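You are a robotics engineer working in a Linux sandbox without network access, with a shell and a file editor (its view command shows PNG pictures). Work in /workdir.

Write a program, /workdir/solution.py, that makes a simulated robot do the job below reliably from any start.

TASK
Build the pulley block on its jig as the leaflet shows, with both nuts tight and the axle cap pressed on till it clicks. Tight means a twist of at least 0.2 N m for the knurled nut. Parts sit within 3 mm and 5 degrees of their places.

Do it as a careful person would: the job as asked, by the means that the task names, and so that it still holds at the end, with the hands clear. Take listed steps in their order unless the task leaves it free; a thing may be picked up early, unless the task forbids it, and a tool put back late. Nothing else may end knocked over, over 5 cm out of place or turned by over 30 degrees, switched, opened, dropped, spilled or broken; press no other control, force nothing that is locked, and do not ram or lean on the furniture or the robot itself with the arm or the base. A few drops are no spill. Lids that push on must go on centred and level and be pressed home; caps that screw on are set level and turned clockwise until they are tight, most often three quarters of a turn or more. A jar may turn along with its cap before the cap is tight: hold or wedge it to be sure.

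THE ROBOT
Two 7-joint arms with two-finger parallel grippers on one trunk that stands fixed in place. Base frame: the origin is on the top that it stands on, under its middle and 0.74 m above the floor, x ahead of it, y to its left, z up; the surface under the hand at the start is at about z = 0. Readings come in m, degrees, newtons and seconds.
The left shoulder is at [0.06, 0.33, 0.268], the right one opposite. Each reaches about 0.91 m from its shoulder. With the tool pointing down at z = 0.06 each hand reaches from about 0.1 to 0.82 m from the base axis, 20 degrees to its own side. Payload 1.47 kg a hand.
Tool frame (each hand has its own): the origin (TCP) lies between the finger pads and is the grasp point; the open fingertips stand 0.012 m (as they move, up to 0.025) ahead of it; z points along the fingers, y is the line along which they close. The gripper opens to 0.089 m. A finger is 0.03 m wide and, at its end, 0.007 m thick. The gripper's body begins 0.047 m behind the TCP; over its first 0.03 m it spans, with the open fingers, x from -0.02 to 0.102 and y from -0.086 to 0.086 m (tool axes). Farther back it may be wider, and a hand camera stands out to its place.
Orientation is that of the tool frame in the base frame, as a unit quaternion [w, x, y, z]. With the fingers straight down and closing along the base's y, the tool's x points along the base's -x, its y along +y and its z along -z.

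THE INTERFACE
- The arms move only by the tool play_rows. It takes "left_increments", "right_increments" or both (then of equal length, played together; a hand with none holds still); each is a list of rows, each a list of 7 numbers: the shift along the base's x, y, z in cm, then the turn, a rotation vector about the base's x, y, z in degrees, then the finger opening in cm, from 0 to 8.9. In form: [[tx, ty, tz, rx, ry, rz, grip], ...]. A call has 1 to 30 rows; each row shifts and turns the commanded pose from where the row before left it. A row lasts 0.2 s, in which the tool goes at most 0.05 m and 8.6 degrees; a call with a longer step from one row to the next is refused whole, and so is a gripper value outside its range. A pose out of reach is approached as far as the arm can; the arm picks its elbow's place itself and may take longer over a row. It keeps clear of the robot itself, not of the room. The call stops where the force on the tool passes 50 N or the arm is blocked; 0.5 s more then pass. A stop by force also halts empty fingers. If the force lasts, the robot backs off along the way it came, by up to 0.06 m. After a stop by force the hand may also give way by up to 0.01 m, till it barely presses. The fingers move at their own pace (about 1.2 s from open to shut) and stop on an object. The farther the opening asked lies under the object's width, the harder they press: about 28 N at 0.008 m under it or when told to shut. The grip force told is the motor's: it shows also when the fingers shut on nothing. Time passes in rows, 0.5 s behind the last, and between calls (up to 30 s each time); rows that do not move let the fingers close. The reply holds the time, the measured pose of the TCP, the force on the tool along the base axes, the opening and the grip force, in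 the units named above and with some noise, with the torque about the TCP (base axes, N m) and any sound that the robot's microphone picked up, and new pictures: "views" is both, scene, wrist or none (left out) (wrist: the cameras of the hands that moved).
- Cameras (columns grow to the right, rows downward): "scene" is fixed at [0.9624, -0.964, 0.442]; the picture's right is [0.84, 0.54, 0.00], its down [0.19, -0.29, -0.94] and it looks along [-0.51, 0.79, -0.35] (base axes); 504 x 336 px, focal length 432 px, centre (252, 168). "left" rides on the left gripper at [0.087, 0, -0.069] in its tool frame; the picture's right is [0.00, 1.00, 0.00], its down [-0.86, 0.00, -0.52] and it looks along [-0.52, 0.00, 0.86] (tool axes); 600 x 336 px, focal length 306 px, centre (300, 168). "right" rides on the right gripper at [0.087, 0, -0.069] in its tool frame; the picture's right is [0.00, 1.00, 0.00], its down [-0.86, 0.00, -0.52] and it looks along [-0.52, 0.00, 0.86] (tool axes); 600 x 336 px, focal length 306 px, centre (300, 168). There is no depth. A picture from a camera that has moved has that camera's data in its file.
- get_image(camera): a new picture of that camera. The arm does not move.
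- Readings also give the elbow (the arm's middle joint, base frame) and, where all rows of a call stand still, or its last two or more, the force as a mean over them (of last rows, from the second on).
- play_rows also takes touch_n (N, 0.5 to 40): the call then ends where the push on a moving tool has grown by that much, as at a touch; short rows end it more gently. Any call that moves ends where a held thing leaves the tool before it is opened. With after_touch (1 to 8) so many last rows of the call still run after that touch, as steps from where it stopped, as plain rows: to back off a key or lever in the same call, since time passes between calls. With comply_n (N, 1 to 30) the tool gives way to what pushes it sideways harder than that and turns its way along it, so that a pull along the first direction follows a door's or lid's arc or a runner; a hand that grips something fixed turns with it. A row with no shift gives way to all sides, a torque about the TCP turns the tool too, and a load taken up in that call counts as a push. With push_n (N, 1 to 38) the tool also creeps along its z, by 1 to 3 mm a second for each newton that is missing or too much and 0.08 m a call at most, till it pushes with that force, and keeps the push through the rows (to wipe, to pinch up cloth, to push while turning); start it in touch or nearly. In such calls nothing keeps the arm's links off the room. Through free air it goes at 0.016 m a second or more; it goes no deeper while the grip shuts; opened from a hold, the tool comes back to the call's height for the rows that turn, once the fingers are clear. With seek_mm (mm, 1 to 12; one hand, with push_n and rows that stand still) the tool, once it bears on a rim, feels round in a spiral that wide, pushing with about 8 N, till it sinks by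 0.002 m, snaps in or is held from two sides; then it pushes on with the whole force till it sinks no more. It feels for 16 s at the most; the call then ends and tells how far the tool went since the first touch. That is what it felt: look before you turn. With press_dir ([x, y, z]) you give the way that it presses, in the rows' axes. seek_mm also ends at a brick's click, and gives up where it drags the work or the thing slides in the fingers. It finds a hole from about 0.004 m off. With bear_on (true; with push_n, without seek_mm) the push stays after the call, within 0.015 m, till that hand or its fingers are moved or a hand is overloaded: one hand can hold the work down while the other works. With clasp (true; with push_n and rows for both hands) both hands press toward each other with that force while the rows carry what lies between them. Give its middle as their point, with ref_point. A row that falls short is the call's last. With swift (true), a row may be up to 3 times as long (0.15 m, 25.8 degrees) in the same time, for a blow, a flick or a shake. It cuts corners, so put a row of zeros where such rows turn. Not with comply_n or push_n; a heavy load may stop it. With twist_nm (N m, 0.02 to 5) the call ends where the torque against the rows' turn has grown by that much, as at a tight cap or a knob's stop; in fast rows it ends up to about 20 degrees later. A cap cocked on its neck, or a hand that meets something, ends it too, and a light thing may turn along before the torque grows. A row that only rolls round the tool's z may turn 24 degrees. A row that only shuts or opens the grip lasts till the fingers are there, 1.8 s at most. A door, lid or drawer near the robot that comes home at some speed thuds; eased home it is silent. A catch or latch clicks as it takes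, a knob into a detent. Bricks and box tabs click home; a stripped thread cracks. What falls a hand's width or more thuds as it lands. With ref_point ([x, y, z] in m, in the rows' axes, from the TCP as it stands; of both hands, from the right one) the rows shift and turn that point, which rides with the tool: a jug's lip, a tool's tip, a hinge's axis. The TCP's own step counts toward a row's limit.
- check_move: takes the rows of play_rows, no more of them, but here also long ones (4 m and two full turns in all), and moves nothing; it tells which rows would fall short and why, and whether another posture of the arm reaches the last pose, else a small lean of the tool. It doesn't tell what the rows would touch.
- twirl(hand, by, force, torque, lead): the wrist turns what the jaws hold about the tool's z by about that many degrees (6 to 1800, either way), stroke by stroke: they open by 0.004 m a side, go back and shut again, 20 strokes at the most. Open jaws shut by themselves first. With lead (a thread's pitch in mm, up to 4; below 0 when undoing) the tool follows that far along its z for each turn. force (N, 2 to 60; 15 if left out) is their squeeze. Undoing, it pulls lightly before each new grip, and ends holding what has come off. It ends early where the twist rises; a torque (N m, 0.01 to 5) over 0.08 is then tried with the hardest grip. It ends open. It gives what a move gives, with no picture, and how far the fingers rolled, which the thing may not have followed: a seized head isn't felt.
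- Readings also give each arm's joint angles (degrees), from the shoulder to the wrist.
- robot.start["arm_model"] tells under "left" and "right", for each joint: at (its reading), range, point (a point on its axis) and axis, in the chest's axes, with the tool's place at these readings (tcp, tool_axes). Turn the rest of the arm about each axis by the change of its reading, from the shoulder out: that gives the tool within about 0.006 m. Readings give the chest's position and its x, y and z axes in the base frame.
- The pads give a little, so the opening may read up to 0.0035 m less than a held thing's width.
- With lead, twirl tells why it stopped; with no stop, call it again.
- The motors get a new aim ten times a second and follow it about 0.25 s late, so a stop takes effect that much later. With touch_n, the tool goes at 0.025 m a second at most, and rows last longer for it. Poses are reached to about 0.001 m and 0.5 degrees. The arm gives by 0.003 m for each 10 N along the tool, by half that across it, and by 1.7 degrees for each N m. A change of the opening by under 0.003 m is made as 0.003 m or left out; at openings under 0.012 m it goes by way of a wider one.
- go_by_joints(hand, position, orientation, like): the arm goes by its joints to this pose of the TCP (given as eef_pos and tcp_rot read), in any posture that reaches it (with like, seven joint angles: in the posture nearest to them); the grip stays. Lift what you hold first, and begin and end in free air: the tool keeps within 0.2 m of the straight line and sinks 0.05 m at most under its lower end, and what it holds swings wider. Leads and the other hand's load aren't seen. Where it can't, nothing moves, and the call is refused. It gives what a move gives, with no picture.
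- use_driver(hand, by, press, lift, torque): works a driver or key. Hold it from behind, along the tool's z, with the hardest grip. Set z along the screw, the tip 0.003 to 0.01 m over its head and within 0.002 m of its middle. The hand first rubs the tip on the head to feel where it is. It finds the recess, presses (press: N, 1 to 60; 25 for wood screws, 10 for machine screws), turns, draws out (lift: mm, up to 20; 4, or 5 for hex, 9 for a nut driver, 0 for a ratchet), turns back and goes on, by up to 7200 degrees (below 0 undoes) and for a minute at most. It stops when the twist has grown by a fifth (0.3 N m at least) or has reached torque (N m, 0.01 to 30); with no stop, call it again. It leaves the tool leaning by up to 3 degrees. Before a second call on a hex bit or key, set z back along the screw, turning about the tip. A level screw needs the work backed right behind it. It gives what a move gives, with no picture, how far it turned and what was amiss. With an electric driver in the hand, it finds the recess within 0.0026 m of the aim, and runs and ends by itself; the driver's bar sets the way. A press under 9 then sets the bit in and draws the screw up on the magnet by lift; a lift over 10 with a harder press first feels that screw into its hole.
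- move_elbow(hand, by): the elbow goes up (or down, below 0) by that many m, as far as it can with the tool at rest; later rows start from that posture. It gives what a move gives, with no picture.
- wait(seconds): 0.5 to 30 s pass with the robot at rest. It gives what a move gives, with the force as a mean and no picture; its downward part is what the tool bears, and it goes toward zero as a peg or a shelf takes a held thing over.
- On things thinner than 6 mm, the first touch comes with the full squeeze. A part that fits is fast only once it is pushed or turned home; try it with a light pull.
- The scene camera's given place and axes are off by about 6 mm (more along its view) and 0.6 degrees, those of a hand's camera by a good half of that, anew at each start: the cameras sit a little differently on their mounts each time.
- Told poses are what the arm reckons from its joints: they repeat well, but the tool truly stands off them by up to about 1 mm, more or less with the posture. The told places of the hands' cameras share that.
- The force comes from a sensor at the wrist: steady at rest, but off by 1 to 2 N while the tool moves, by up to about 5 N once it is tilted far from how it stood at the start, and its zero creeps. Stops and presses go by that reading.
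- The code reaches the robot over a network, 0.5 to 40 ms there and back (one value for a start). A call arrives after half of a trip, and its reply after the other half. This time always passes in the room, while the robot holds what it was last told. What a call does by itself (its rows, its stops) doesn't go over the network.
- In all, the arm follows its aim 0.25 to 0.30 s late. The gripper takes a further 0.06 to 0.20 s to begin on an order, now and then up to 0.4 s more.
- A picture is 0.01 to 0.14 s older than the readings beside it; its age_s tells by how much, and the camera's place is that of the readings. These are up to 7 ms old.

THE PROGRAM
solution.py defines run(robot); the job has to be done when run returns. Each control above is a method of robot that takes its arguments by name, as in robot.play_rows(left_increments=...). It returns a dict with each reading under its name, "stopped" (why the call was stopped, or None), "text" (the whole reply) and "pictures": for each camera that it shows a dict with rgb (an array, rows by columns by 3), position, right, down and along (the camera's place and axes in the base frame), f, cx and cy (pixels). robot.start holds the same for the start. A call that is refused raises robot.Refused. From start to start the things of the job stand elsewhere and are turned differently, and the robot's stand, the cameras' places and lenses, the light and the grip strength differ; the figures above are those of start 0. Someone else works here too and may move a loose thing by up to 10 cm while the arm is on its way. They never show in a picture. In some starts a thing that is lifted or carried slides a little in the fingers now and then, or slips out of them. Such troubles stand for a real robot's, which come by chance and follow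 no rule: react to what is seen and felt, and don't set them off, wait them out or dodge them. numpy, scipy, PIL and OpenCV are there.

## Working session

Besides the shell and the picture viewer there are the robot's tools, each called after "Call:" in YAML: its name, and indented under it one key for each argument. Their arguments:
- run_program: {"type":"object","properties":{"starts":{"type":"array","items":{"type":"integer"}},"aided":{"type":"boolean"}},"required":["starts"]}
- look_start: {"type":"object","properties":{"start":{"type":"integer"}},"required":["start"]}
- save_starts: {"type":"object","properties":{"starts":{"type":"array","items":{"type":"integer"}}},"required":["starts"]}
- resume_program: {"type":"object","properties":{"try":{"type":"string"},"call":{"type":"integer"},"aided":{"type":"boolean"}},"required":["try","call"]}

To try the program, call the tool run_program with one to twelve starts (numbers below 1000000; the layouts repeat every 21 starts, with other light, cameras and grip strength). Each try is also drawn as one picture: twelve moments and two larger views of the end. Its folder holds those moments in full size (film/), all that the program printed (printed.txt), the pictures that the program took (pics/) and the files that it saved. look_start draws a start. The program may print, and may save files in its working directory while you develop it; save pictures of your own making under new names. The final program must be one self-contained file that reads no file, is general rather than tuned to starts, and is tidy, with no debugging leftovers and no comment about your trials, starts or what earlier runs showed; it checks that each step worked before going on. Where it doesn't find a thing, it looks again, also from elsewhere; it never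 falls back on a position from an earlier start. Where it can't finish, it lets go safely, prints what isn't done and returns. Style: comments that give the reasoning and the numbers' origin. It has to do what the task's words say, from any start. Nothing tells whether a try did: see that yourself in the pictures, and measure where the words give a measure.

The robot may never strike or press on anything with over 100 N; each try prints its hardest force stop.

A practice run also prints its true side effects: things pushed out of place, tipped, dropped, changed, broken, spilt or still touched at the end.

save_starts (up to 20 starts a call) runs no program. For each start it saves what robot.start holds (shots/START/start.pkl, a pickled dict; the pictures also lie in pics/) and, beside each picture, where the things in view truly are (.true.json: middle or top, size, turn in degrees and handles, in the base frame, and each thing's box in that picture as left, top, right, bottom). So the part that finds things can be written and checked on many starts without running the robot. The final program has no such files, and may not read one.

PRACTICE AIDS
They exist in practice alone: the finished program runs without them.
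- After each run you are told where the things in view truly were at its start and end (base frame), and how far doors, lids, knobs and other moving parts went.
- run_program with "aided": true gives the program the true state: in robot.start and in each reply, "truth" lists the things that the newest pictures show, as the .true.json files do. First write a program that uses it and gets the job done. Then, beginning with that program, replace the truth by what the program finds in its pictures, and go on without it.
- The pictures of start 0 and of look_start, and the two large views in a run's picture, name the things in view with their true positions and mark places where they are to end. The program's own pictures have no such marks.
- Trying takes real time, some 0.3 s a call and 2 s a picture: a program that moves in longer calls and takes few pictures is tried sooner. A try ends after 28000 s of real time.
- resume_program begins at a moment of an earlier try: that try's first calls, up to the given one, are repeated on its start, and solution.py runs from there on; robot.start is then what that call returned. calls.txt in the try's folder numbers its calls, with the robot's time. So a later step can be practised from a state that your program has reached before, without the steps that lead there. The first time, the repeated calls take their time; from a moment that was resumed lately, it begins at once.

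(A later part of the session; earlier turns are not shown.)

View /workdir/view/m0.png

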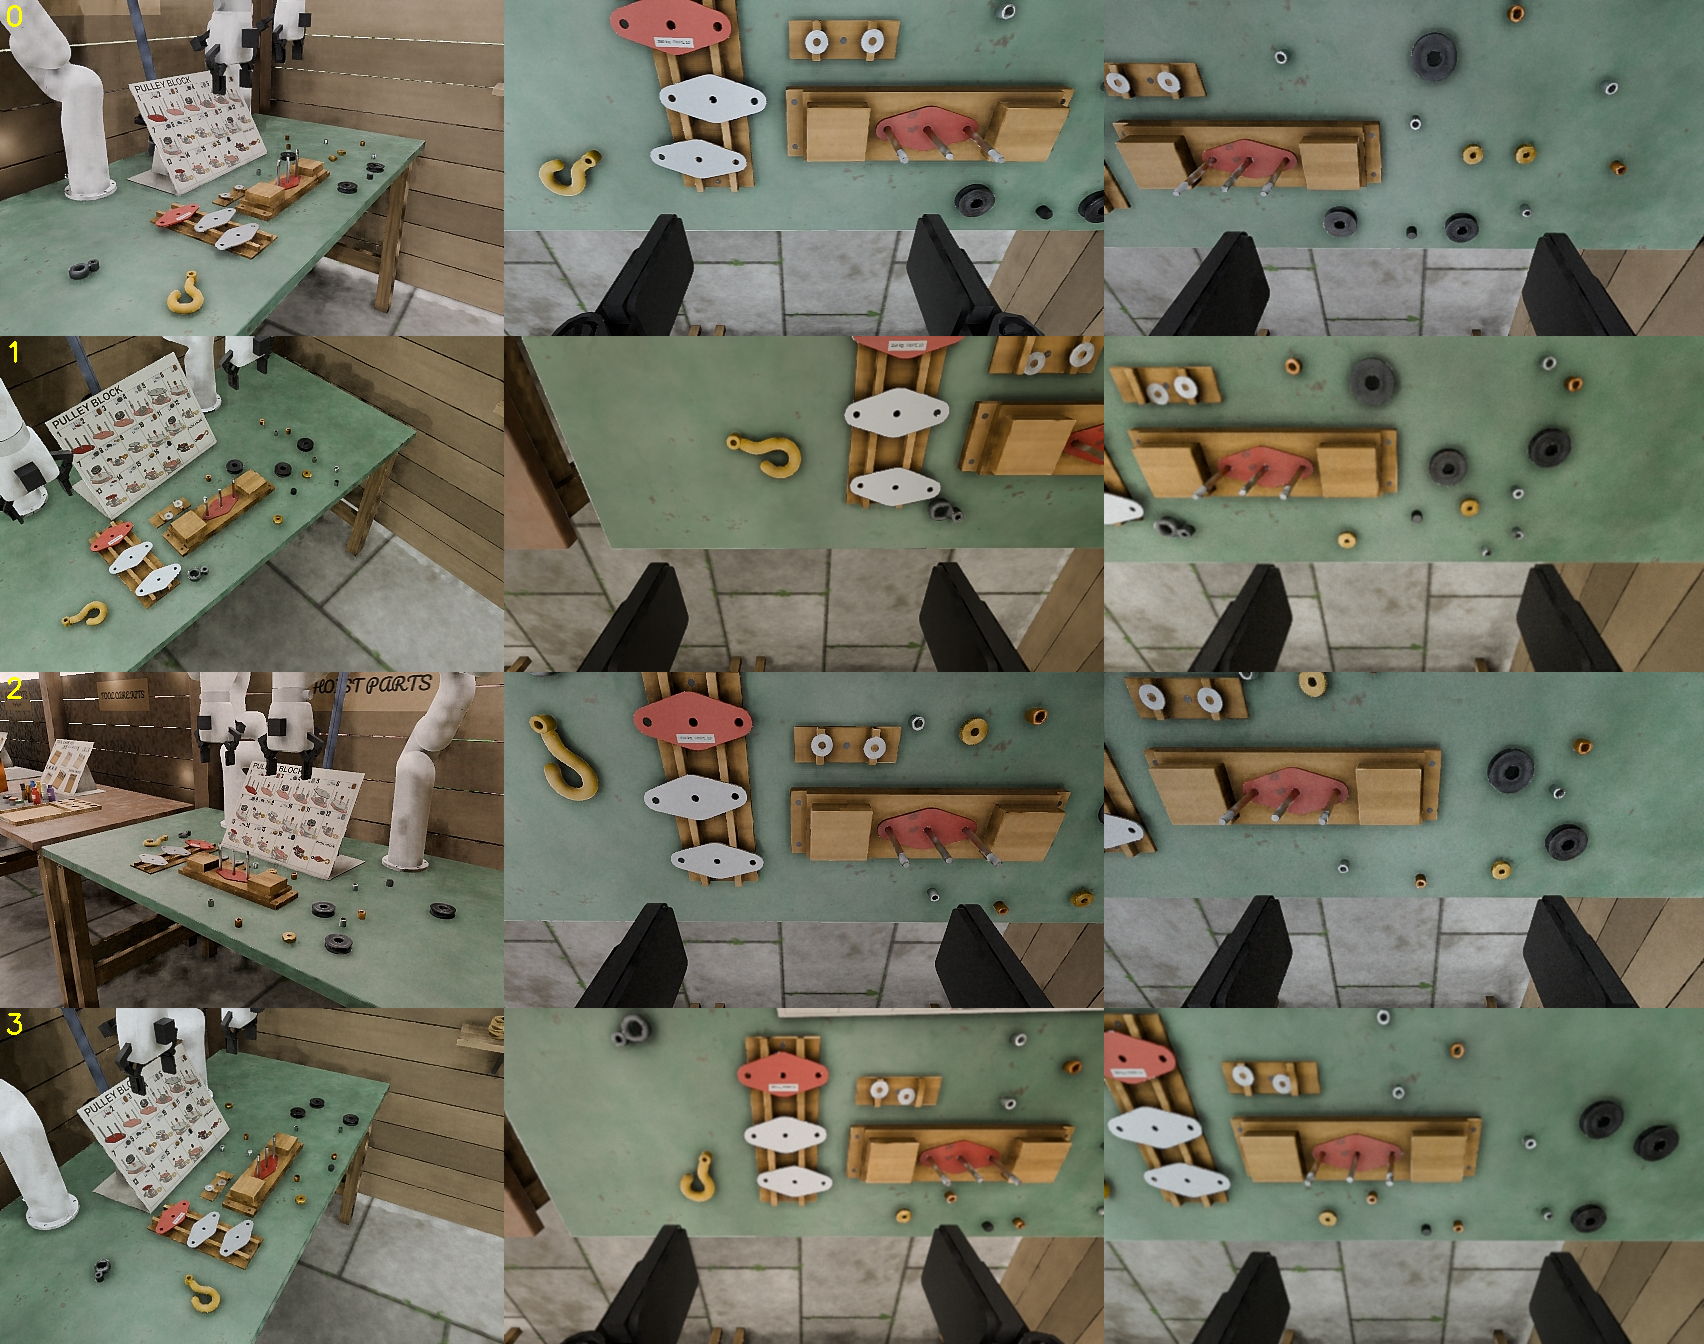

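View /workdir/view/m1.png

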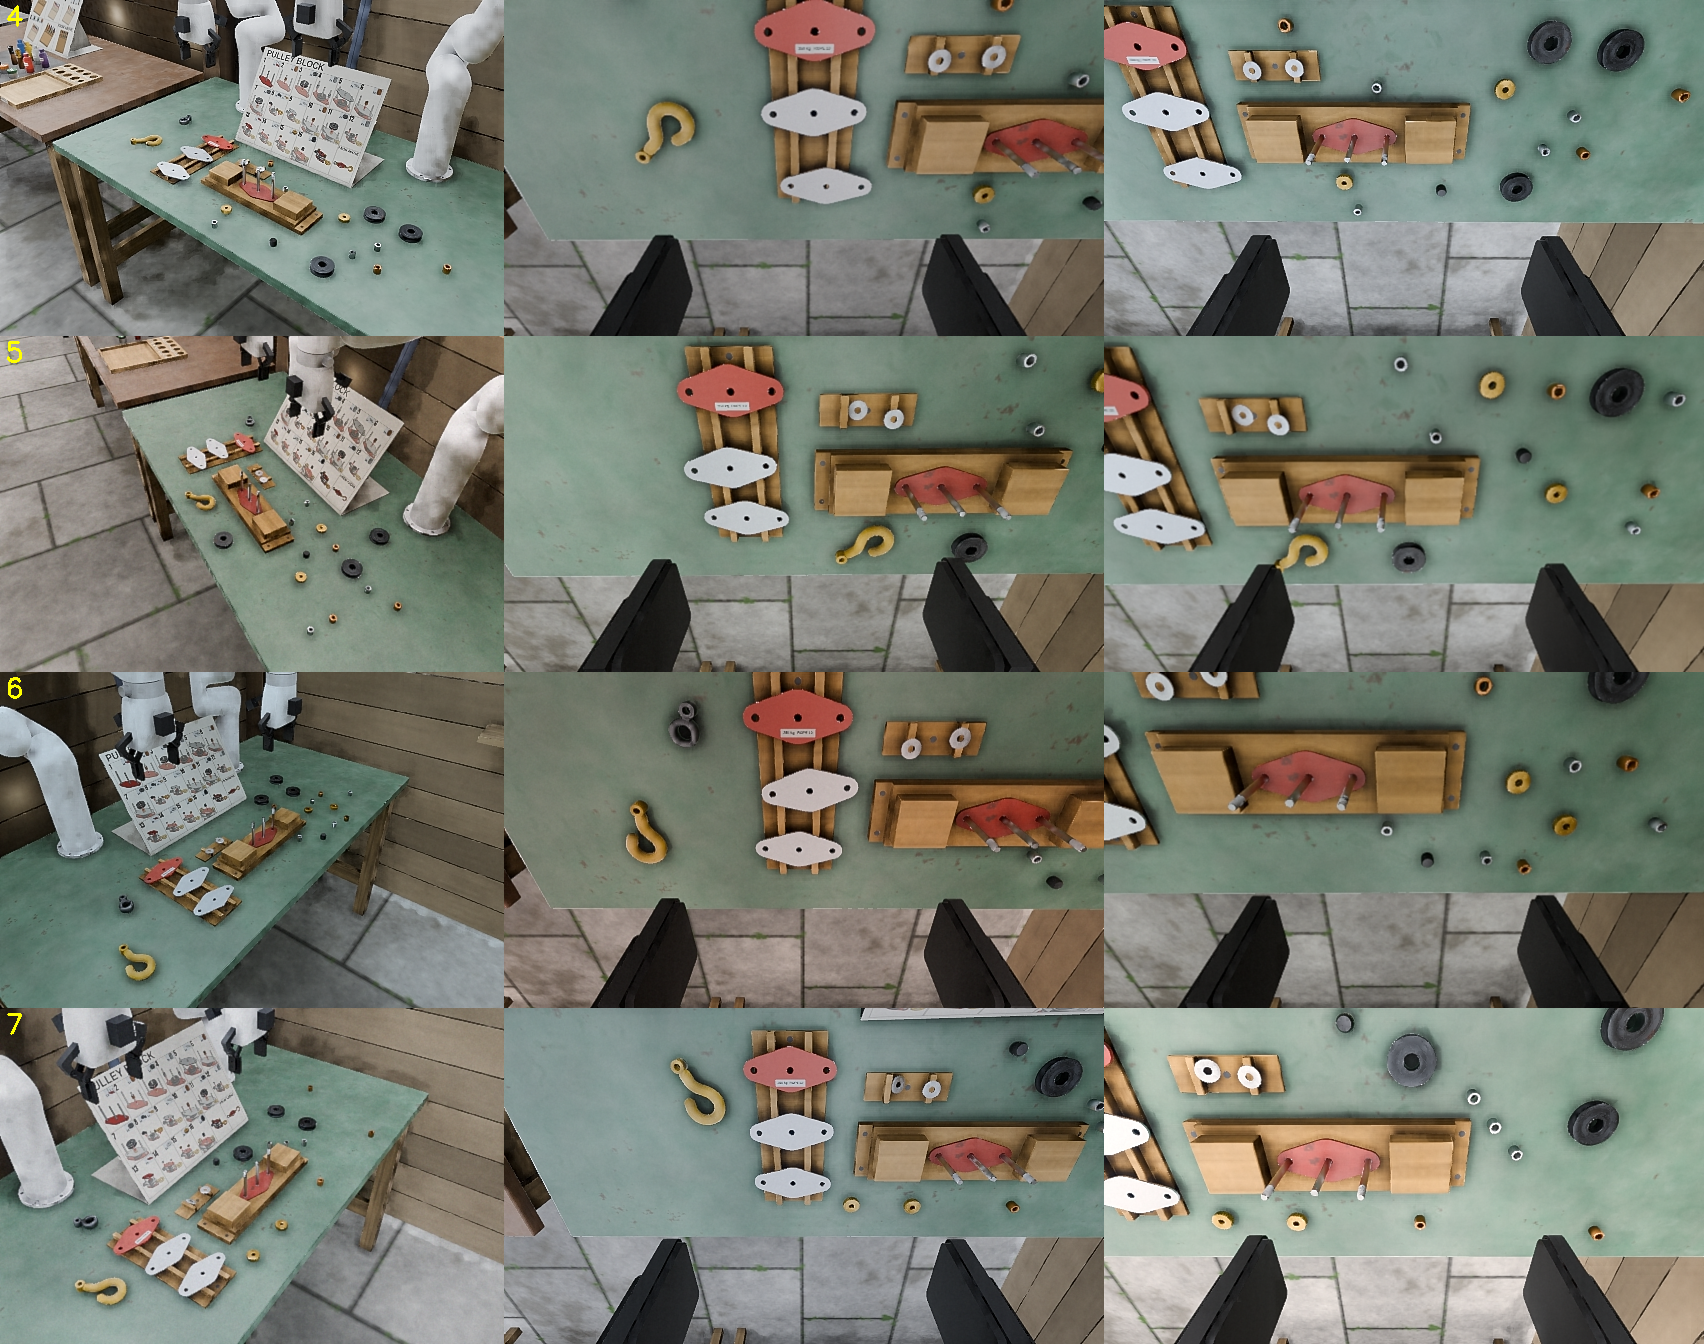

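View /workdir/view/m2.png

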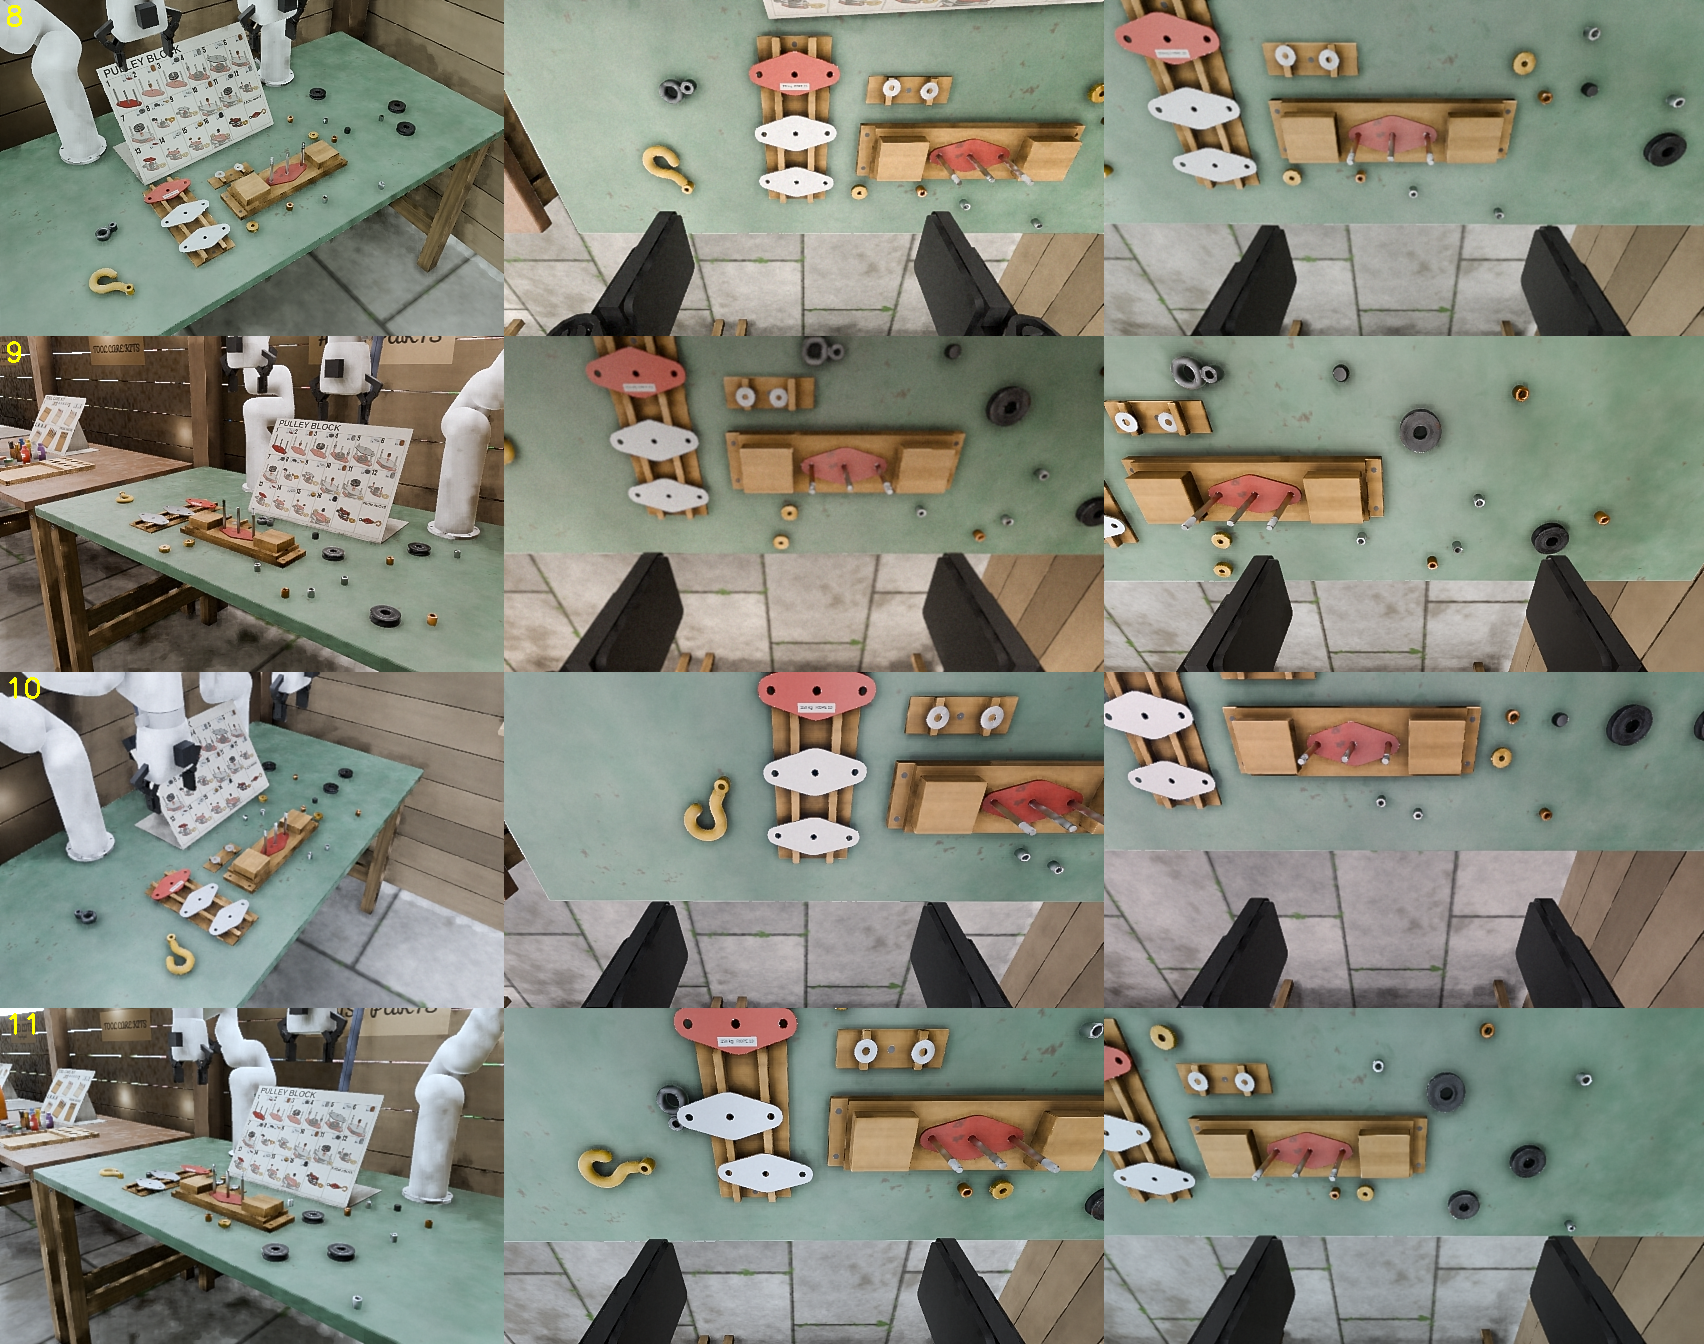

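```bash
cd /workdir; cat > dev/lay.py <<'E'
import json,pickle,collections,numpy as np
A=collections.defaultdict(list)
for s in range(23):
    T={}
    for c in ('scene','left','right'):
        for t in json.load(open(f'shots/{s}/pics/000_{c}.true.json'))['things']:
            T[(t['name'],tuple(t.get('centre',t.get('top'))))]=t
    d=pickle.load(open(f'shots/{s}/start.pkl','rb'))
    print(s,dict(collections.Counter(k[0].split()[-1] for k in T)),d['left_eef_pos'],d['right_eef_pos'],d['chest position'],d['pictures']['left']['f'],d['pictures']['right']['f'])
    for k,t in T.items(): A[k[0]].append(list(k[1])+t['size']+[t['yaw'],t['tilt']])
np.set_printoptions(precision=3,suppress=True,linewidth=150)
for k,v in A.items():
    v=np.array(v);print(k,len(v),'\n ',v.min(0),'\n ',v.max(0))
E
python3 dev/lay.py
```

```text
0 {'bush': 2, 'sheave': 3, 'spacer': 4, 'plate': 2, 'hook': 1, 'eye': 1, 'cheek': 1, 'washer': 2} [0.3621, 0.1486, 0.3168] [0.417, -0.2008, 0.29] [0.0002, -0.0002, 0.2681] 305.5 305.5
1 {'sheave': 3, 'spacer': 4, 'plate': 2, 'bush': 2, 'hook': 1, 'eye': 1, 'cheek': 1, 'washer': 2} [0.4022, 0.2288, 0.3224] [0.4339, -0.3299, 0.322] [0.0, -0.0001, 0.2679] 305.5 305.5
2 {'bush': 3, 'sheave': 3, 'spacer': 4, 'plate': 2, 'hook': 1, 'eye': 1, 'cheek': 1, 'washer': 1} [0.4273, 0.1769, 0.296] [0.3782, -0.1011, 0.2991] [-0.0, 0.0001, 0.268] 305.5 305.5
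3 {'bush': 3, 'sheave': 3, 'spacer': 4, 'plate': 2, 'hook': 1, 'eye': 1, 'cheek': 1, 'washer': 1} [0.3737, 0.117, 0.3426] [0.343, -0.1882, 0.3758] [-0.0, -0.0, 0.268] 305.5 305.5
4 {'bush': 3, 'sheave': 3, 'spacer': 4, 'plate': 2, 'hook': 1, 'eye': 1, 'cheek': 1, 'washer': 1} [0.3714, 0.1236, 0.3725] [0.4019, -0.2303, 0.296] [0.0001, 0.0001, 0.268] 305.5 305.5
5 {'bush': 3, 'sheave': 3, 'spacer': 4, 'plate': 2, 'hook': 1, 'eye': 1, 'cheek': 1, 'washer': 1} [0.3705, 0.1254, 0.3044] [0.368, -0.1337, 0.3254] [0.0001, 0.0001, 0.2682] 305.5 305.5
6 {'bush': 3, 'sheave': 3, 'spacer': 4, 'plate': 2, 'hook': 1, 'eye': 1, 'cheek': 1, 'washer': 1} [0.4515, 0.1021, 0.2794] [0.3823, -0.2603, 0.3189] [0.0001, 0.0, 0.268] 305.5 305.5
7 {'bush': 3, 'sheave': 3, 'spacer': 3, 'plate': 2, 'hook': 1, 'eye': 1, 'cheek': 1, 'washer': 2} [0.3894, 0.0421, 0.2864] [0.3546, -0.2968, 0.372] [0.0001, -0.0001, 0.2681] 305.5 305.5
8 {'bush': 3, 'sheave': 3, 'spacer': 4, 'plate': 2, 'hook': 1, 'eye': 1, 'cheek': 1, 'washer': 1} [0.3857, 0.0684, 0.3461] [0.333, -0.2069, 0.3674] [-0.0, -0.0, 0.268] 305.5 305.5
9 {'bush': 3, 'sheave': 3, 'spacer': 4, 'plate': 2, 'hook': 1, 'eye': 1, 'cheek': 1, 'washer': 1} [0.3607, 0.1526, 0.3152] [0.3764, -0.1081, 0.3686] [0.0, 0.0, 0.2679] 305.5 305.5
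10 {'bush': 2, 'sheave': 3, 'spacer': 4, 'plate': 2, 'hook': 1, 'eye': 1, 'cheek': 1, 'washer': 2} [0.4623, 0.0178, 0.3775] [0.414, -0.3355, 0.3054] [0.0, 0.0001, 0.2678] 305.5 305.5
11 {'bush': 3, 'sheave': 3, 'spacer': 4, 'plate': 2, 'hook': 1, 'eye': 1, 'cheek': 1, 'washer': 1} [0.3659, 0.1398, 0.36] [0.4163, -0.203, 0.2972] [-0.0001, -0.0001, 0.2681] 305.5 305.5
12 {'bush': 3, 'sheave': 3, 'spacer': 4, 'plate': 2, 'hook': 1, 'eye': 1, 'cheek': 1, 'washer': 1} [0.3792, 0.0968, 0.3526] [0.3615, -0.2893, 0.3141] [-0.0, 0.0003, 0.2679] 305.5 305.5
13 {'bush': 3, 'sheave': 3, 'spacer': 4, 'plate': 2, 'hook': 1, 'eye': 1, 'cheek': 1, 'washer': 1} [0.3805, 0.0929, 0.3265] [0.4563, -0.3627, 0.3069] [-0.0001, 0.0002, 0.2681] 305.5 305.5
14 {'bush': 3, 'sheave': 3, 'spacer': 4, 'plate': 2, 'hook': 1, 'eye': 1, 'cheek': 1, 'washer': 1} [0.3757, 0.2703, 0.3645] [0.3846, -0.073, 0.3218] [0.0001, 0.0, 0.2682] 305.5 305.5
15 {'bush': 3, 'sheave': 3, 'spacer': 4, 'plate': 2, 'hook': 1, 'eye': 1, 'cheek': 1, 'washer': 1} [0.376, 0.1089, 0.3547] [0.3538, -0.1675, 0.3336] [-0.0002, -0.0001, 0.268] 305.5 305.5
16 {'bush': 3, 'sheave': 3, 'spacer': 4, 'plate': 2, 'hook': 1, 'eye': 1, 'cheek': 1, 'washer': 1} [0.4312, 0.1682, 0.2805] [0.4194, -0.1954, 0.2818] [0.0, 0.0001, 0.268] 305.5 305.5
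17 {'bush': 3, 'sheave': 3, 'spacer': 4, 'plate': 2, 'hook': 1, 'eye': 1, 'cheek': 1, 'washer': 1} [0.3766, 0.1055, 0.3074] [0.3418, -0.191, 0.3714] [0.0001, 0.0001, 0.2679] 305.5 305.5
18 {'bush': 3, 'sheave': 3, 'spacer': 4, 'plate': 2, 'hook': 1, 'eye': 1, 'cheek': 1, 'washer': 1} [0.3716, 0.1237, 0.3126] [0.5499, -0.3303, 0.3125] [0.0002, 0.0001, 0.2681] 305.5 305.5
19 {'bush': 3, 'sheave': 3, 'spacer': 3, 'plate': 2, 'hook': 1, 'eye': 1, 'cheek': 1, 'washer': 2} [0.3553, 0.1642, 0.3515] [0.3567, -0.1611, 0.3681] [0.0003, -0.0001, 0.2678] 305.5 305.5
20 {'bush': 3, 'sheave': 3, 'spacer': 4, 'plate': 2, 'hook': 1, 'eye': 1, 'cheek': 1, 'washer': 1} [0.3762, 0.1064, 0.3324] [0.4331, -0.3302, 0.333] [-0.0002, -0.0001, 0.268] 305.5 305.5
21 {'bush': 3, 'sheave': 3, 'spacer': 4, 'plate': 2, 'hook': 1, 'eye': 1, 'cheek': 1, 'washer': 1} [0.4384, 0.148, 0.2881] [0.409, -0.2173, 0.3246] [0.0, 0.0, 0.2679] 305.5 305.5
22 {'sheave': 3, 'spacer': 3, 'plate': 2, 'bush': 2, 'hook': 1, 'eye': 1, 'cheek': 1, 'washer': 2, 'nut': 1} [0.4494, 0.2304, 0.3173] [0.4336, -0.3295, 0.3174] [0.0001, -0.0, 0.268] 305.5 305.5
bronze bush 65 
  [   0.252   -0.046    0.008    0.016    0.016    0.016 -163.       0.   ] 
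  [  0.635   0.56    0.008   0.016   0.016   0.016 169.      0.   ]
iron sheave 69 
  [   0.211   -0.03     0.007    0.052    0.052    0.014 -179.       0.   ] 
  [  0.618   0.583   0.007   0.052   0.052   0.014 176.      0.   ]
steel spacer 89 
  [   0.222   -0.017    0.008    0.014    0.014    0.016 -180.       0.   ] 
  [  0.643   0.496   0.008   0.014   0.014   0.016 179.      0.   ]
divider plate 46 
  [ 0.435 -0.336  0.02   0.122  0.058  0.003 84.     0.   ] 
  [ 0.55  -0.106  0.02   0.122  0.058  0.003 95.     0.   ]
load hook 23 
  [   0.392   -0.586    0.008    0.104    0.066    0.022 -160.       0.   ] 
  [  0.606   0.045   0.008   0.104   0.066   0.022 146.      0.   ]
rope eye 23 
  [   0.221   -0.572    0.008    0.053    0.032    0.016 -173.       1.   ] 
  [  0.622  -0.086   0.008   0.053   0.032   0.016 173.      1.   ]
outer cheek 23 
  [ 0.356 -0.336  0.02   0.122  0.058  0.004 88.     0.   ] 
  [ 0.368 -0.12   0.02   0.122  0.058  0.004 92.     0.   ]
flat washer 29 
  [ 0.376 -0.186  0.006  0.024  0.024  0.002 85.     0.   ] 
  [ 0.393  0.015  0.016  0.024  0.024  0.002 93.    27.   ]
knurled nut 1 
  [  0.612   0.141   0.007   0.027   0.027   0.014 -56.      0.   ] 
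  [  0.612   0.141   0.007   0.027   0.027   0.014 -56.      0.   ]
```

```bash
cd /workdir; cat > dev/t.py <<'E'
import pickle,numpy as np
d=pickle.load(open('shots/0/start.pkl','rb'))
def bp(p,u,v,z=0):
    r=p['along']+p['right']*(u-p['cx'])/p['f']+p['down']*(v-p['cy'])/p['f']
    return p['position']+r*(z-p['position'][2])/r[2]
p=d['pictures']['scene']
for uv in [(178,193),(267,153),(128,178)]: print(bp(p,*uv))
for z in (.2,.22,.25):print(bp(p,128,83,z))
p=d['pictures']['right']
for uv in [(384,131),(426,131),(466,131)]: print(bp(p,*uv,0.03))
E
python3 dev/t.py
cat > dev/base0.py <<'E'
import numpy as np, pickle, cv2
from scipy.spatial.transform import Rotation as Rot
def R_of(q): return Rot.from_quat([q[1],q[2],q[3],q[0]])
def q_of(R):
    x,y,z,w=R.as_quat(); return [w,x,y,z]
DOWN=R_of([0,0,1,0])
def ori(yaw,pitch=0):
    return Rot.from_euler('z',yaw,degrees=True)*DOWN*Rot.from_euler('y',pitch,degrees=True)
class H:
    def __init__(s,robot,name):
        s.r=robot;s.n=name;s.last=robot.start;s.g=robot.start[name+'_grip_width']*100;s.sync()
    def sync(s):
        s.p=np.array(s.last[s.n+'_eef_pos']);s.R=R_of(s.last[s.n+'_tcp_rot'])
    def go(s,p=None,R=None,g=None,step=0.04,hold=0,**kw):
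        p=s.p if p is None else np.array(p,float);R=s.R if R is None else R
        if g is not None:s.g=g
        d=p-s.p;rv=(R*s.R.inv()).as_rotvec(degrees=True)
        n=int(max(1,np.ceil(np.linalg.norm(d)/step),np.ceil(np.linalg.norm(rv)/8)))
        rows=[[*(d*100/n),*(rv/n),s.g]]*n+[[0]*6+[s.g]]*hold
        for i in range(0,len(rows),30):
            s.last=s.r.play_rows(**{s.n+'_increments':[[float(x) for x in r] for r in rows[i:i+30]]},**kw)
            if s.last['stopped']:
                print('STOP',s.last['stopped']);s.sync();return s.last
        s.p=p;s.R=R
        return s.last
    def joints(s,p,R,**kw):
        s.last=s.r.go_by_joints(hand=s.n,position=[float(x) for x in p],orientation=[float(x) for x in q_of(R)],**kw);s.sync()
    def show(s,tag=''):
        L=s.last;n=s.n
        print(tag,'t',L['time_s'],'p',L[n+'_eef_pos'],'q',L[n+'_tcp_rot'],'F',L[n+'_force'],'M',L[n+'_moment'],'w',L[n+'_grip_width'],L[n+'_grip_force'],'J',L[n+'_joint angles'])
    def pic(s,name):
        L=s.r.get_image(camera=s.n);P=L['pictures'][s.n]
        pickle.dump(L,open(name+'.pkl','wb'));return P
E
cat dev/base0.py - > solution.py <<'E'
def run(robot):
    L=H(robot,'left');Rr=H(robot,'right')
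    Rr.go([0.4,-0.45,0.3]);print(Rr.last['text']);print(Rr.last.keys())
    L.joints([0.36,0.1,0.25],ori(180,-25));L.show()
    L.go([0.33,0.0,0.25],ori(180,-25));L.show();L.pic('leaf_all')
    for j,(x,z) in enumerate([(0.22,0.26),(0.25,0.2),(0.28,0.13)]):
        for i,y in enumerate([0.11,0.0,-0.11]):
            L.go([x,y,z],ori(180,-25));L.show();L.pic(f'leaf{j}{i}')
    L.go([0.36,0.1,0.3])
    print(L.last['text'])
E
```

```text
[ 0.26012671 -0.21883924  0.        ]
[0.28528297 0.17952391 0.        ]
[ 0.07435864 -0.21588073  0.        ]
[-0.19538414  0.0549586   0.2       ]
[-0.0996995  -0.02925285  0.22      ]
[ 0.04382746 -0.15557003  0.25      ]
[ 0.47889604 -0.10231333  0.03      ]
[ 0.47905609 -0.05306909  0.03      ]
[ 0.47920856 -0.00615611  0.03      ]
```

Call:
run_program:
  starts: [0]
  aided: true

```text
start 0: the program ran to its end; ended at 23 s after 23 calls; force stops 0; side effects: none; picture: runs/003_start0/film.png
truly, at the start (base frame, m): bronze bush middle [0.501, 0.453, 0.008], turned 101.0 degrees; iron sheave middle [0.603, 0.053, 0.007], turned -113.0 degrees; steel spacer middle [0.354, 0.012, 0.008], turned -101.0 degrees; steel spacer middle [0.578, 0.339, 0.008], turned -153.0 degrees; divider plate middle [0.526, -0.336, 0.02], turned 85.0 degrees; bronze bush middle [0.308, 0.271, 0.008], turned 117.0 degrees; iron sheave middle [0.615, 0.245, 0.007], turned 108.0 degrees; load hook middle [0.553, -0.521, 0.008], turned -58.0 degrees; rope eye middle [0.357, -0.572, 0.008], turned 78.0 degrees; divider plate middle [0.445, -0.305, 0.02], turned 88.0 degrees; iron sheave middle [0.354, 0.186, 0.007], turned -162.0 degrees; steel spacer middle [0.387, 0.399, 0.008], turned -156.0 degrees; steel spacer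 middle [0.434, 0.166, 0.008], turned -85.0 degrees; outer cheek middle [0.366, -0.336, 0.02], turned 88.0 degrees; flat washer middle [0.383, -0.185, 0.016], turned 90.0 degrees; flat washer middle [0.382, -0.125, 0.016], turned 89.0 degrees
truly, at the end (base frame, m): iron sheave middle [0.603, 0.053, 0.007], turned -113.0 degrees; steel spacer middle [0.354, 0.012, 0.008], turned -101.0 degrees; divider plate middle [0.526, -0.336, 0.02], turned 85.0 degrees; iron sheave middle [0.615, 0.245, 0.007], turned 108.0 degrees; load hook middle [0.553, -0.521, 0.008], turned -58.0 degrees; rope eye middle [0.357, -0.572, 0.008], turned 78.0 degrees; divider plate middle [0.445, -0.305, 0.02], turned 88.0 degrees; iron sheave middle [0.354, 0.186, 0.007], turned -162.0 degrees; outer cheek middle [0.366, -0.336, 0.02], turned 88.0 degrees; flat washer middle [0.383, -0.185, 0.016], turned 90.0 degrees; flat washer middle [0.382, -0.125, 0.016], turned 89.0 degrees; knurled nut middle [0.48, 0.245, 0.007], turned 111.0 degrees; knurled nut middle [0.479, 0.317, 0.007], turned -138.0 degrees; axle cap middle [0.626, 0.165, 0.008], turned -43.0 degrees; leaflet middle [0.176, -0.019, 0.133], turned 89.0 degrees; studded block cheek middle [0.48, -0.05, 0.061], turned 90.0 degrees
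 0.0] w 0.0888 0.1 J [39.2, -0.8, -9.6, 113.4, 12.1, 89.5, 27.3]
 t 7.9 p [0.3301, 0.0004, 0.2493] q [-0.002, 0.976, 0.0, -0.216] F [0.3, 0.0, -0.4] M [0.01, 0.08, 0.0] w 0.0888 0.0 J [44.5, 5.7, -3.1, 106.2, 16.4, 87.6, 37.8]
 t 9.4 p [0.22, 0.1101, 0.2591] q [0.0, 0.976, -0.001, -0.216] F [0.0, -0.2, -0.2] M [0.04, 0.02, 0.0] w 0.0888 0.1 J [42.8, -24.9, -2.6, 135.4, 14.9, 88.9, 37.8]
 t 10.6 p [0.2198, -0.0009, 0.2594] q [-0.003, 0.976, -0.001, -0.216] F [-0.2, -0.2, -0.3] M [0.03, 0.01, 0.0] w 0.0888 0.1 J [46.7, -9.1, 4.8, 121.6, 19.9, 84.3, 46.2]
 t 11.8 p [0.2199, -0.1108, 0.2597] q [-0.003, 0.976, -0.001, -0.216] F [0.1, 0.0, -0.4] M [0.0, 0.06, 0.02] w 0.0888 0.1 J [50.3, 8.3, 9.9, 102.5, 20.1, 83.0, 55.2]
 t 13.5 p [0.2501, 0.1108, 0.1998] q [0.001, 0.976, -0.001, -0.216] F [0.2, -0.5, -0.3] M [0.09, 0.06, -0.02] w 0.0888 0.0 J [42.5, -17.3, -4.9, 138.8, 14.0, 78.9, 32.7]
 t 14.7 p [0.2501, -0.0005, 0.1999] q [-0.003, 0.976, -0.001, -0.217] F [0.1, 0.2, -0.7] M [-0.02, 0.06, 0.04] w 0.0888 0.0 J [47.1, -2.4, 2.0, 124.3, 19.1, 76.1, 41.4]
 t 15.9 p [0.25, -0.1108, 0.1999] q [-0.002, 0.976, -0.001, -0.216] F [0.0, -0.2, -0.2] M [0.02, 0.03, -0.01] w 0.0888 0.1 J [51.0, 13.8, 6.7, 104.9, 19.7, 76.4, 50.2]
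 t 17.8 p [0.2803, 0.1106, 0.1299] q [0.0, 0.976, -0.001, -0.216] F [0.0, -0.4, -0.3] M [0.06, 0.03, -0.01] w 0.0888 0.1 J [37.9, -6.0, -2.7, 140.0, 15.0, 67.5, 26.8]
 t 19.8 p [0.2809, 0.0001, 0.1301] q [0.0, 0.976, -0.001, -0.216] F [-0.2, -0.2, 0.0] M [0.04, -0.02, 0.0] w 0.0888 0.1 J [43.0, 6.8, 3.8, 125.5, 19.0, 66.7, 36.2]
 t 20.9 p [0.2805, -0.1095, 0.1291] q [-0.003, 0.976, -0.002, -0.216] F [-0.5, -0.3, 0.0] M [0.05, -0.06, 0.0] w 0.0888 0.2 J [51.5, 21.5, 3.6, 105.8, 20.1, 69.2, 44.9]
time_s: 23.1
left_eef_pos: [0.3609, 0.1013, 0.2995]
left_tcp_rot: [0.001, 0.976, -0.001, -0.216]
left_force: [-0.2, -0.1, -0.8]
left_moment: [0.04, 0.03, 0.0]
left_grip_width: 0.0888
left_grip_force: 0.1
left_joint angles: [36.0, -1.7, -6.8, 106.3, 11.9, 97.4, 28.4]
left_elbow: [0.099, 0.31, 0.562]
right_eef_pos: [0.4004, -0.4485, 0.2997]
right_tcp_rot: [0.0, 0.001, 1.0, 0.0]
right_force: [0.3, -0.2, -0.1]
right_moment: [0.03, 0.04, 0.01]
right_grip_width: 0.0888
right_grip_force: 0.1
right_joint angles: [60.0, -52.1, -53.4, 124.5, -39.3, 92.3, -161.4]
right_elbow: [-0.0088, -0.534, 0.4731]
left joints allow a turn about the tool's z of: [200.0, -140.0]
chest position: [0.0002, -0.0002, 0.2681]
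chest axes: [[1.0, 0.0, 0.0], [0.0, 1.0, 0.0], [0.0, 0.0, 1.0]]
```

```bash
cd /workdir; ls runs/003_start0 runs/003_start0/*/; head -c 2500 runs/003_start0/printed.txt; cat runs/003_start0/calls.txt | head; cat > dev/t.py <<'E'
import pickle,numpy as np,cv2,glob
def im(n): return pickle.load(open(glob.glob(f'runs/003_start0/**/{n}.pkl',recursive=True)[0],'rb'))['pictures']['left']['rgb'][:,:,::-1]
cv2.imwrite('view/a.png',cv2.resize(im('leaf_all'),None,fx=3,fy=3,interpolation=cv2.INTER_CUBIC))
cv2.imwrite('view/b.png',np.vstack([np.hstack([im(f'leaf{j}{i}') for i in (2,1,0)]) for j in range(3)]))
E
python3 dev/t.py
```

```text
runs/003_start0:
calls.txt
film
film.png
leaf00.pkl
leaf01.pkl
leaf02.pkl
leaf10.pkl
leaf11.pkl
leaf12.pkl
leaf20.pkl
leaf21.pkl
leaf22.pkl
leaf_all.pkl
pics
printed.txt
solution.py

runs/003_start0/film/:
00_0s.png
01_0s.png
02_7s.png
03_7s.png
04_12s.png
05_12s.png
06_18s.png
07_18s.png
08_23s.png
09_23s.png
10_23s.png
11_23s.png

runs/003_start0/pics/:
000_left.json
000_left.png
000_right.json
000_right.png
000_scene.json
000_scene.png
005_left.json
005_left.png
007_left.json
007_left.png
009_left.json
009_left.png
012_left.json
012_left.png
014_left.json
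014_left.png
016_left.json
016_left.png
018_left.json
018_left.png
021_left.json
021_left.png
023_left.json
023_left.png
025_left.json
025_left.png
time_s: 2.8
left_eef_pos: [0.3621, 0.1486, 0.3167]
left_tcp_rot: [0.0, 0.0, 1.0, 0.0]
left_force: [-0.1, -0.1, -0.3]
left_moment: [0.02, 0.0, -0.01]
left_grip_width: 0.0888
left_grip_force: 0.1
left_joint angles: [61.5, -27.6, -24.2, 125.9, -11.1, 79.8, -138.2]
left_elbow: [0.0352, 0.4218, 0.5498]
right_eef_pos: [0.4004, -0.4485, 0.2997]
right_tcp_rot: [0.0, 0.0, 1.0, 0.0]
right_force: [0.2, -0.1, 0.1]
right_moment: [0.02, 0.03, 0.0]
right_grip_width: 0.0888
right_grip_force: 0.1
right_joint angles: [60.0, -52.1, -53.4, 124.5, -39.3, 92.3, -161.4]
right_elbow: [-0.0089, -0.5349, 0.473]
right joints allow a turn about the tool's z of: [360.0, -50.0]
chest position: [0.0002, -0.0002, 0.2681]
chest axes: [[1.0, 0.0, 0.0], [0.0, 1.0, 0.0], [0.0, 0.0, 1.0]]
dict_keys(['stopped', 'text', 'time_s', 'left_eef_pos', 'left_tcp_rot', 'left_force', 'left_moment', 'left_grip_width', 'left_grip_force', 'left_joint angles', 'left_elbow', 'right_eef_pos', 'right_tcp_rot', 'right_force', 'right_moment', 'right_grip_width', 'right_grip_force', 'right_joint angles', 'right_elbow', "right joints allow a turn about the tool's z of", 'chest position', 'chest axes', 'truth', 'pictures'])
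 t 6.7 p [0.3598, 0.0999, 0.2502] q [0.001, 0.976, 0.001, -0.216] F [0.1, -0.1, 0.0] M [0.02, 0.02, 0.0] w 0.0888 0.1 J [39.2, -0.8, -9.6, 113.4, 12.1, 89.5, 27.3]
 t 7.9 p [0.3301, 0.0004, 0.2493] q [-0.002, 0.976, 0.0, -0.216] F [0.3, 0.0, -0.4] M [0.01, 0.08, 0.0] w 0.0888 0.0 J [44.5, 5.7, -3.1, 106.2, 16.4, 87.6, 37.8]
 t 9.4 p [0.22, 0.1101, 0.2591] q [0.0, 0.976, -0.001, -0.216] F [0.0, -0.2, -0.2] M [0.04, 0.02, 0.0] w 0.0888 0.1 J [42.8, -24.9, -2.6, 135.4, 14.9, 88.9, 37.8]
 t 10.6 p [0.2198, -0.0009, 0.2594] q [-0.003, 0.976, -0.001, -0.216] F [-0.2, -0.2, -0.3] M [0.03, 0.01, 0.0] w 0.0888 0.1 J [46.7, -9.1, 4.8, 121.6, 19.9, 84.3, 46.2]
 t 11.8 p [0.2199, -0.1108, 0.2597] q [-0.003, 0.976, -0.001, -0.216] F [0.1, 0.0, -0.4] M [0.0, 0.06, 0.02] w 0.0888 0.1 J [50.3, 8.3, 9.9, 102.5, 20.1, 83.0, 55.2]
 t 13.5 p [0.2501, 0.1108, 0.1998] q [0.001, 0.976, -0.001, -0.216] F [0.2, -0.5, -0.3] M [0.09, 0.06, -0.02] w 0.0888 0.0 J [42.5, -17.3, -4.9, 138.8, 14.0, 78.9, 32.7]
 t 14.7 p [0.2501, -0.0005, 0.1999] q [-0.003, 0.976, -0.001, -0.217] F [0.1, 0.2, -0.7] M [-0.02, 0.06, 0.04] w 0.0888 0.0 J [47.1, -2.4, 2.0, 124.3, 19.1, 76.1, 41.4]
 t 15.9 p [0.25, -0.1108, 0.1999] q [-0.002, 0.976, -0.001, -0.216] F [0.0, -0.2, -0.2] M [0.02, 0.03, -0.01] w 0.0888 0.1 J [51.0, 13.8, 6.7, 104.9, 19.1 2.8 s play_rows
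2 6.7 s go_by_joints
3 7.9 s play_rows
4 7.9 s get_image
5 9.4 s play_rows
6 9.4 s get_image
7 10.6 s play_rows
8 10.6 s get_image
9 11.8 s play_rows
10 11.8 s get_image
```

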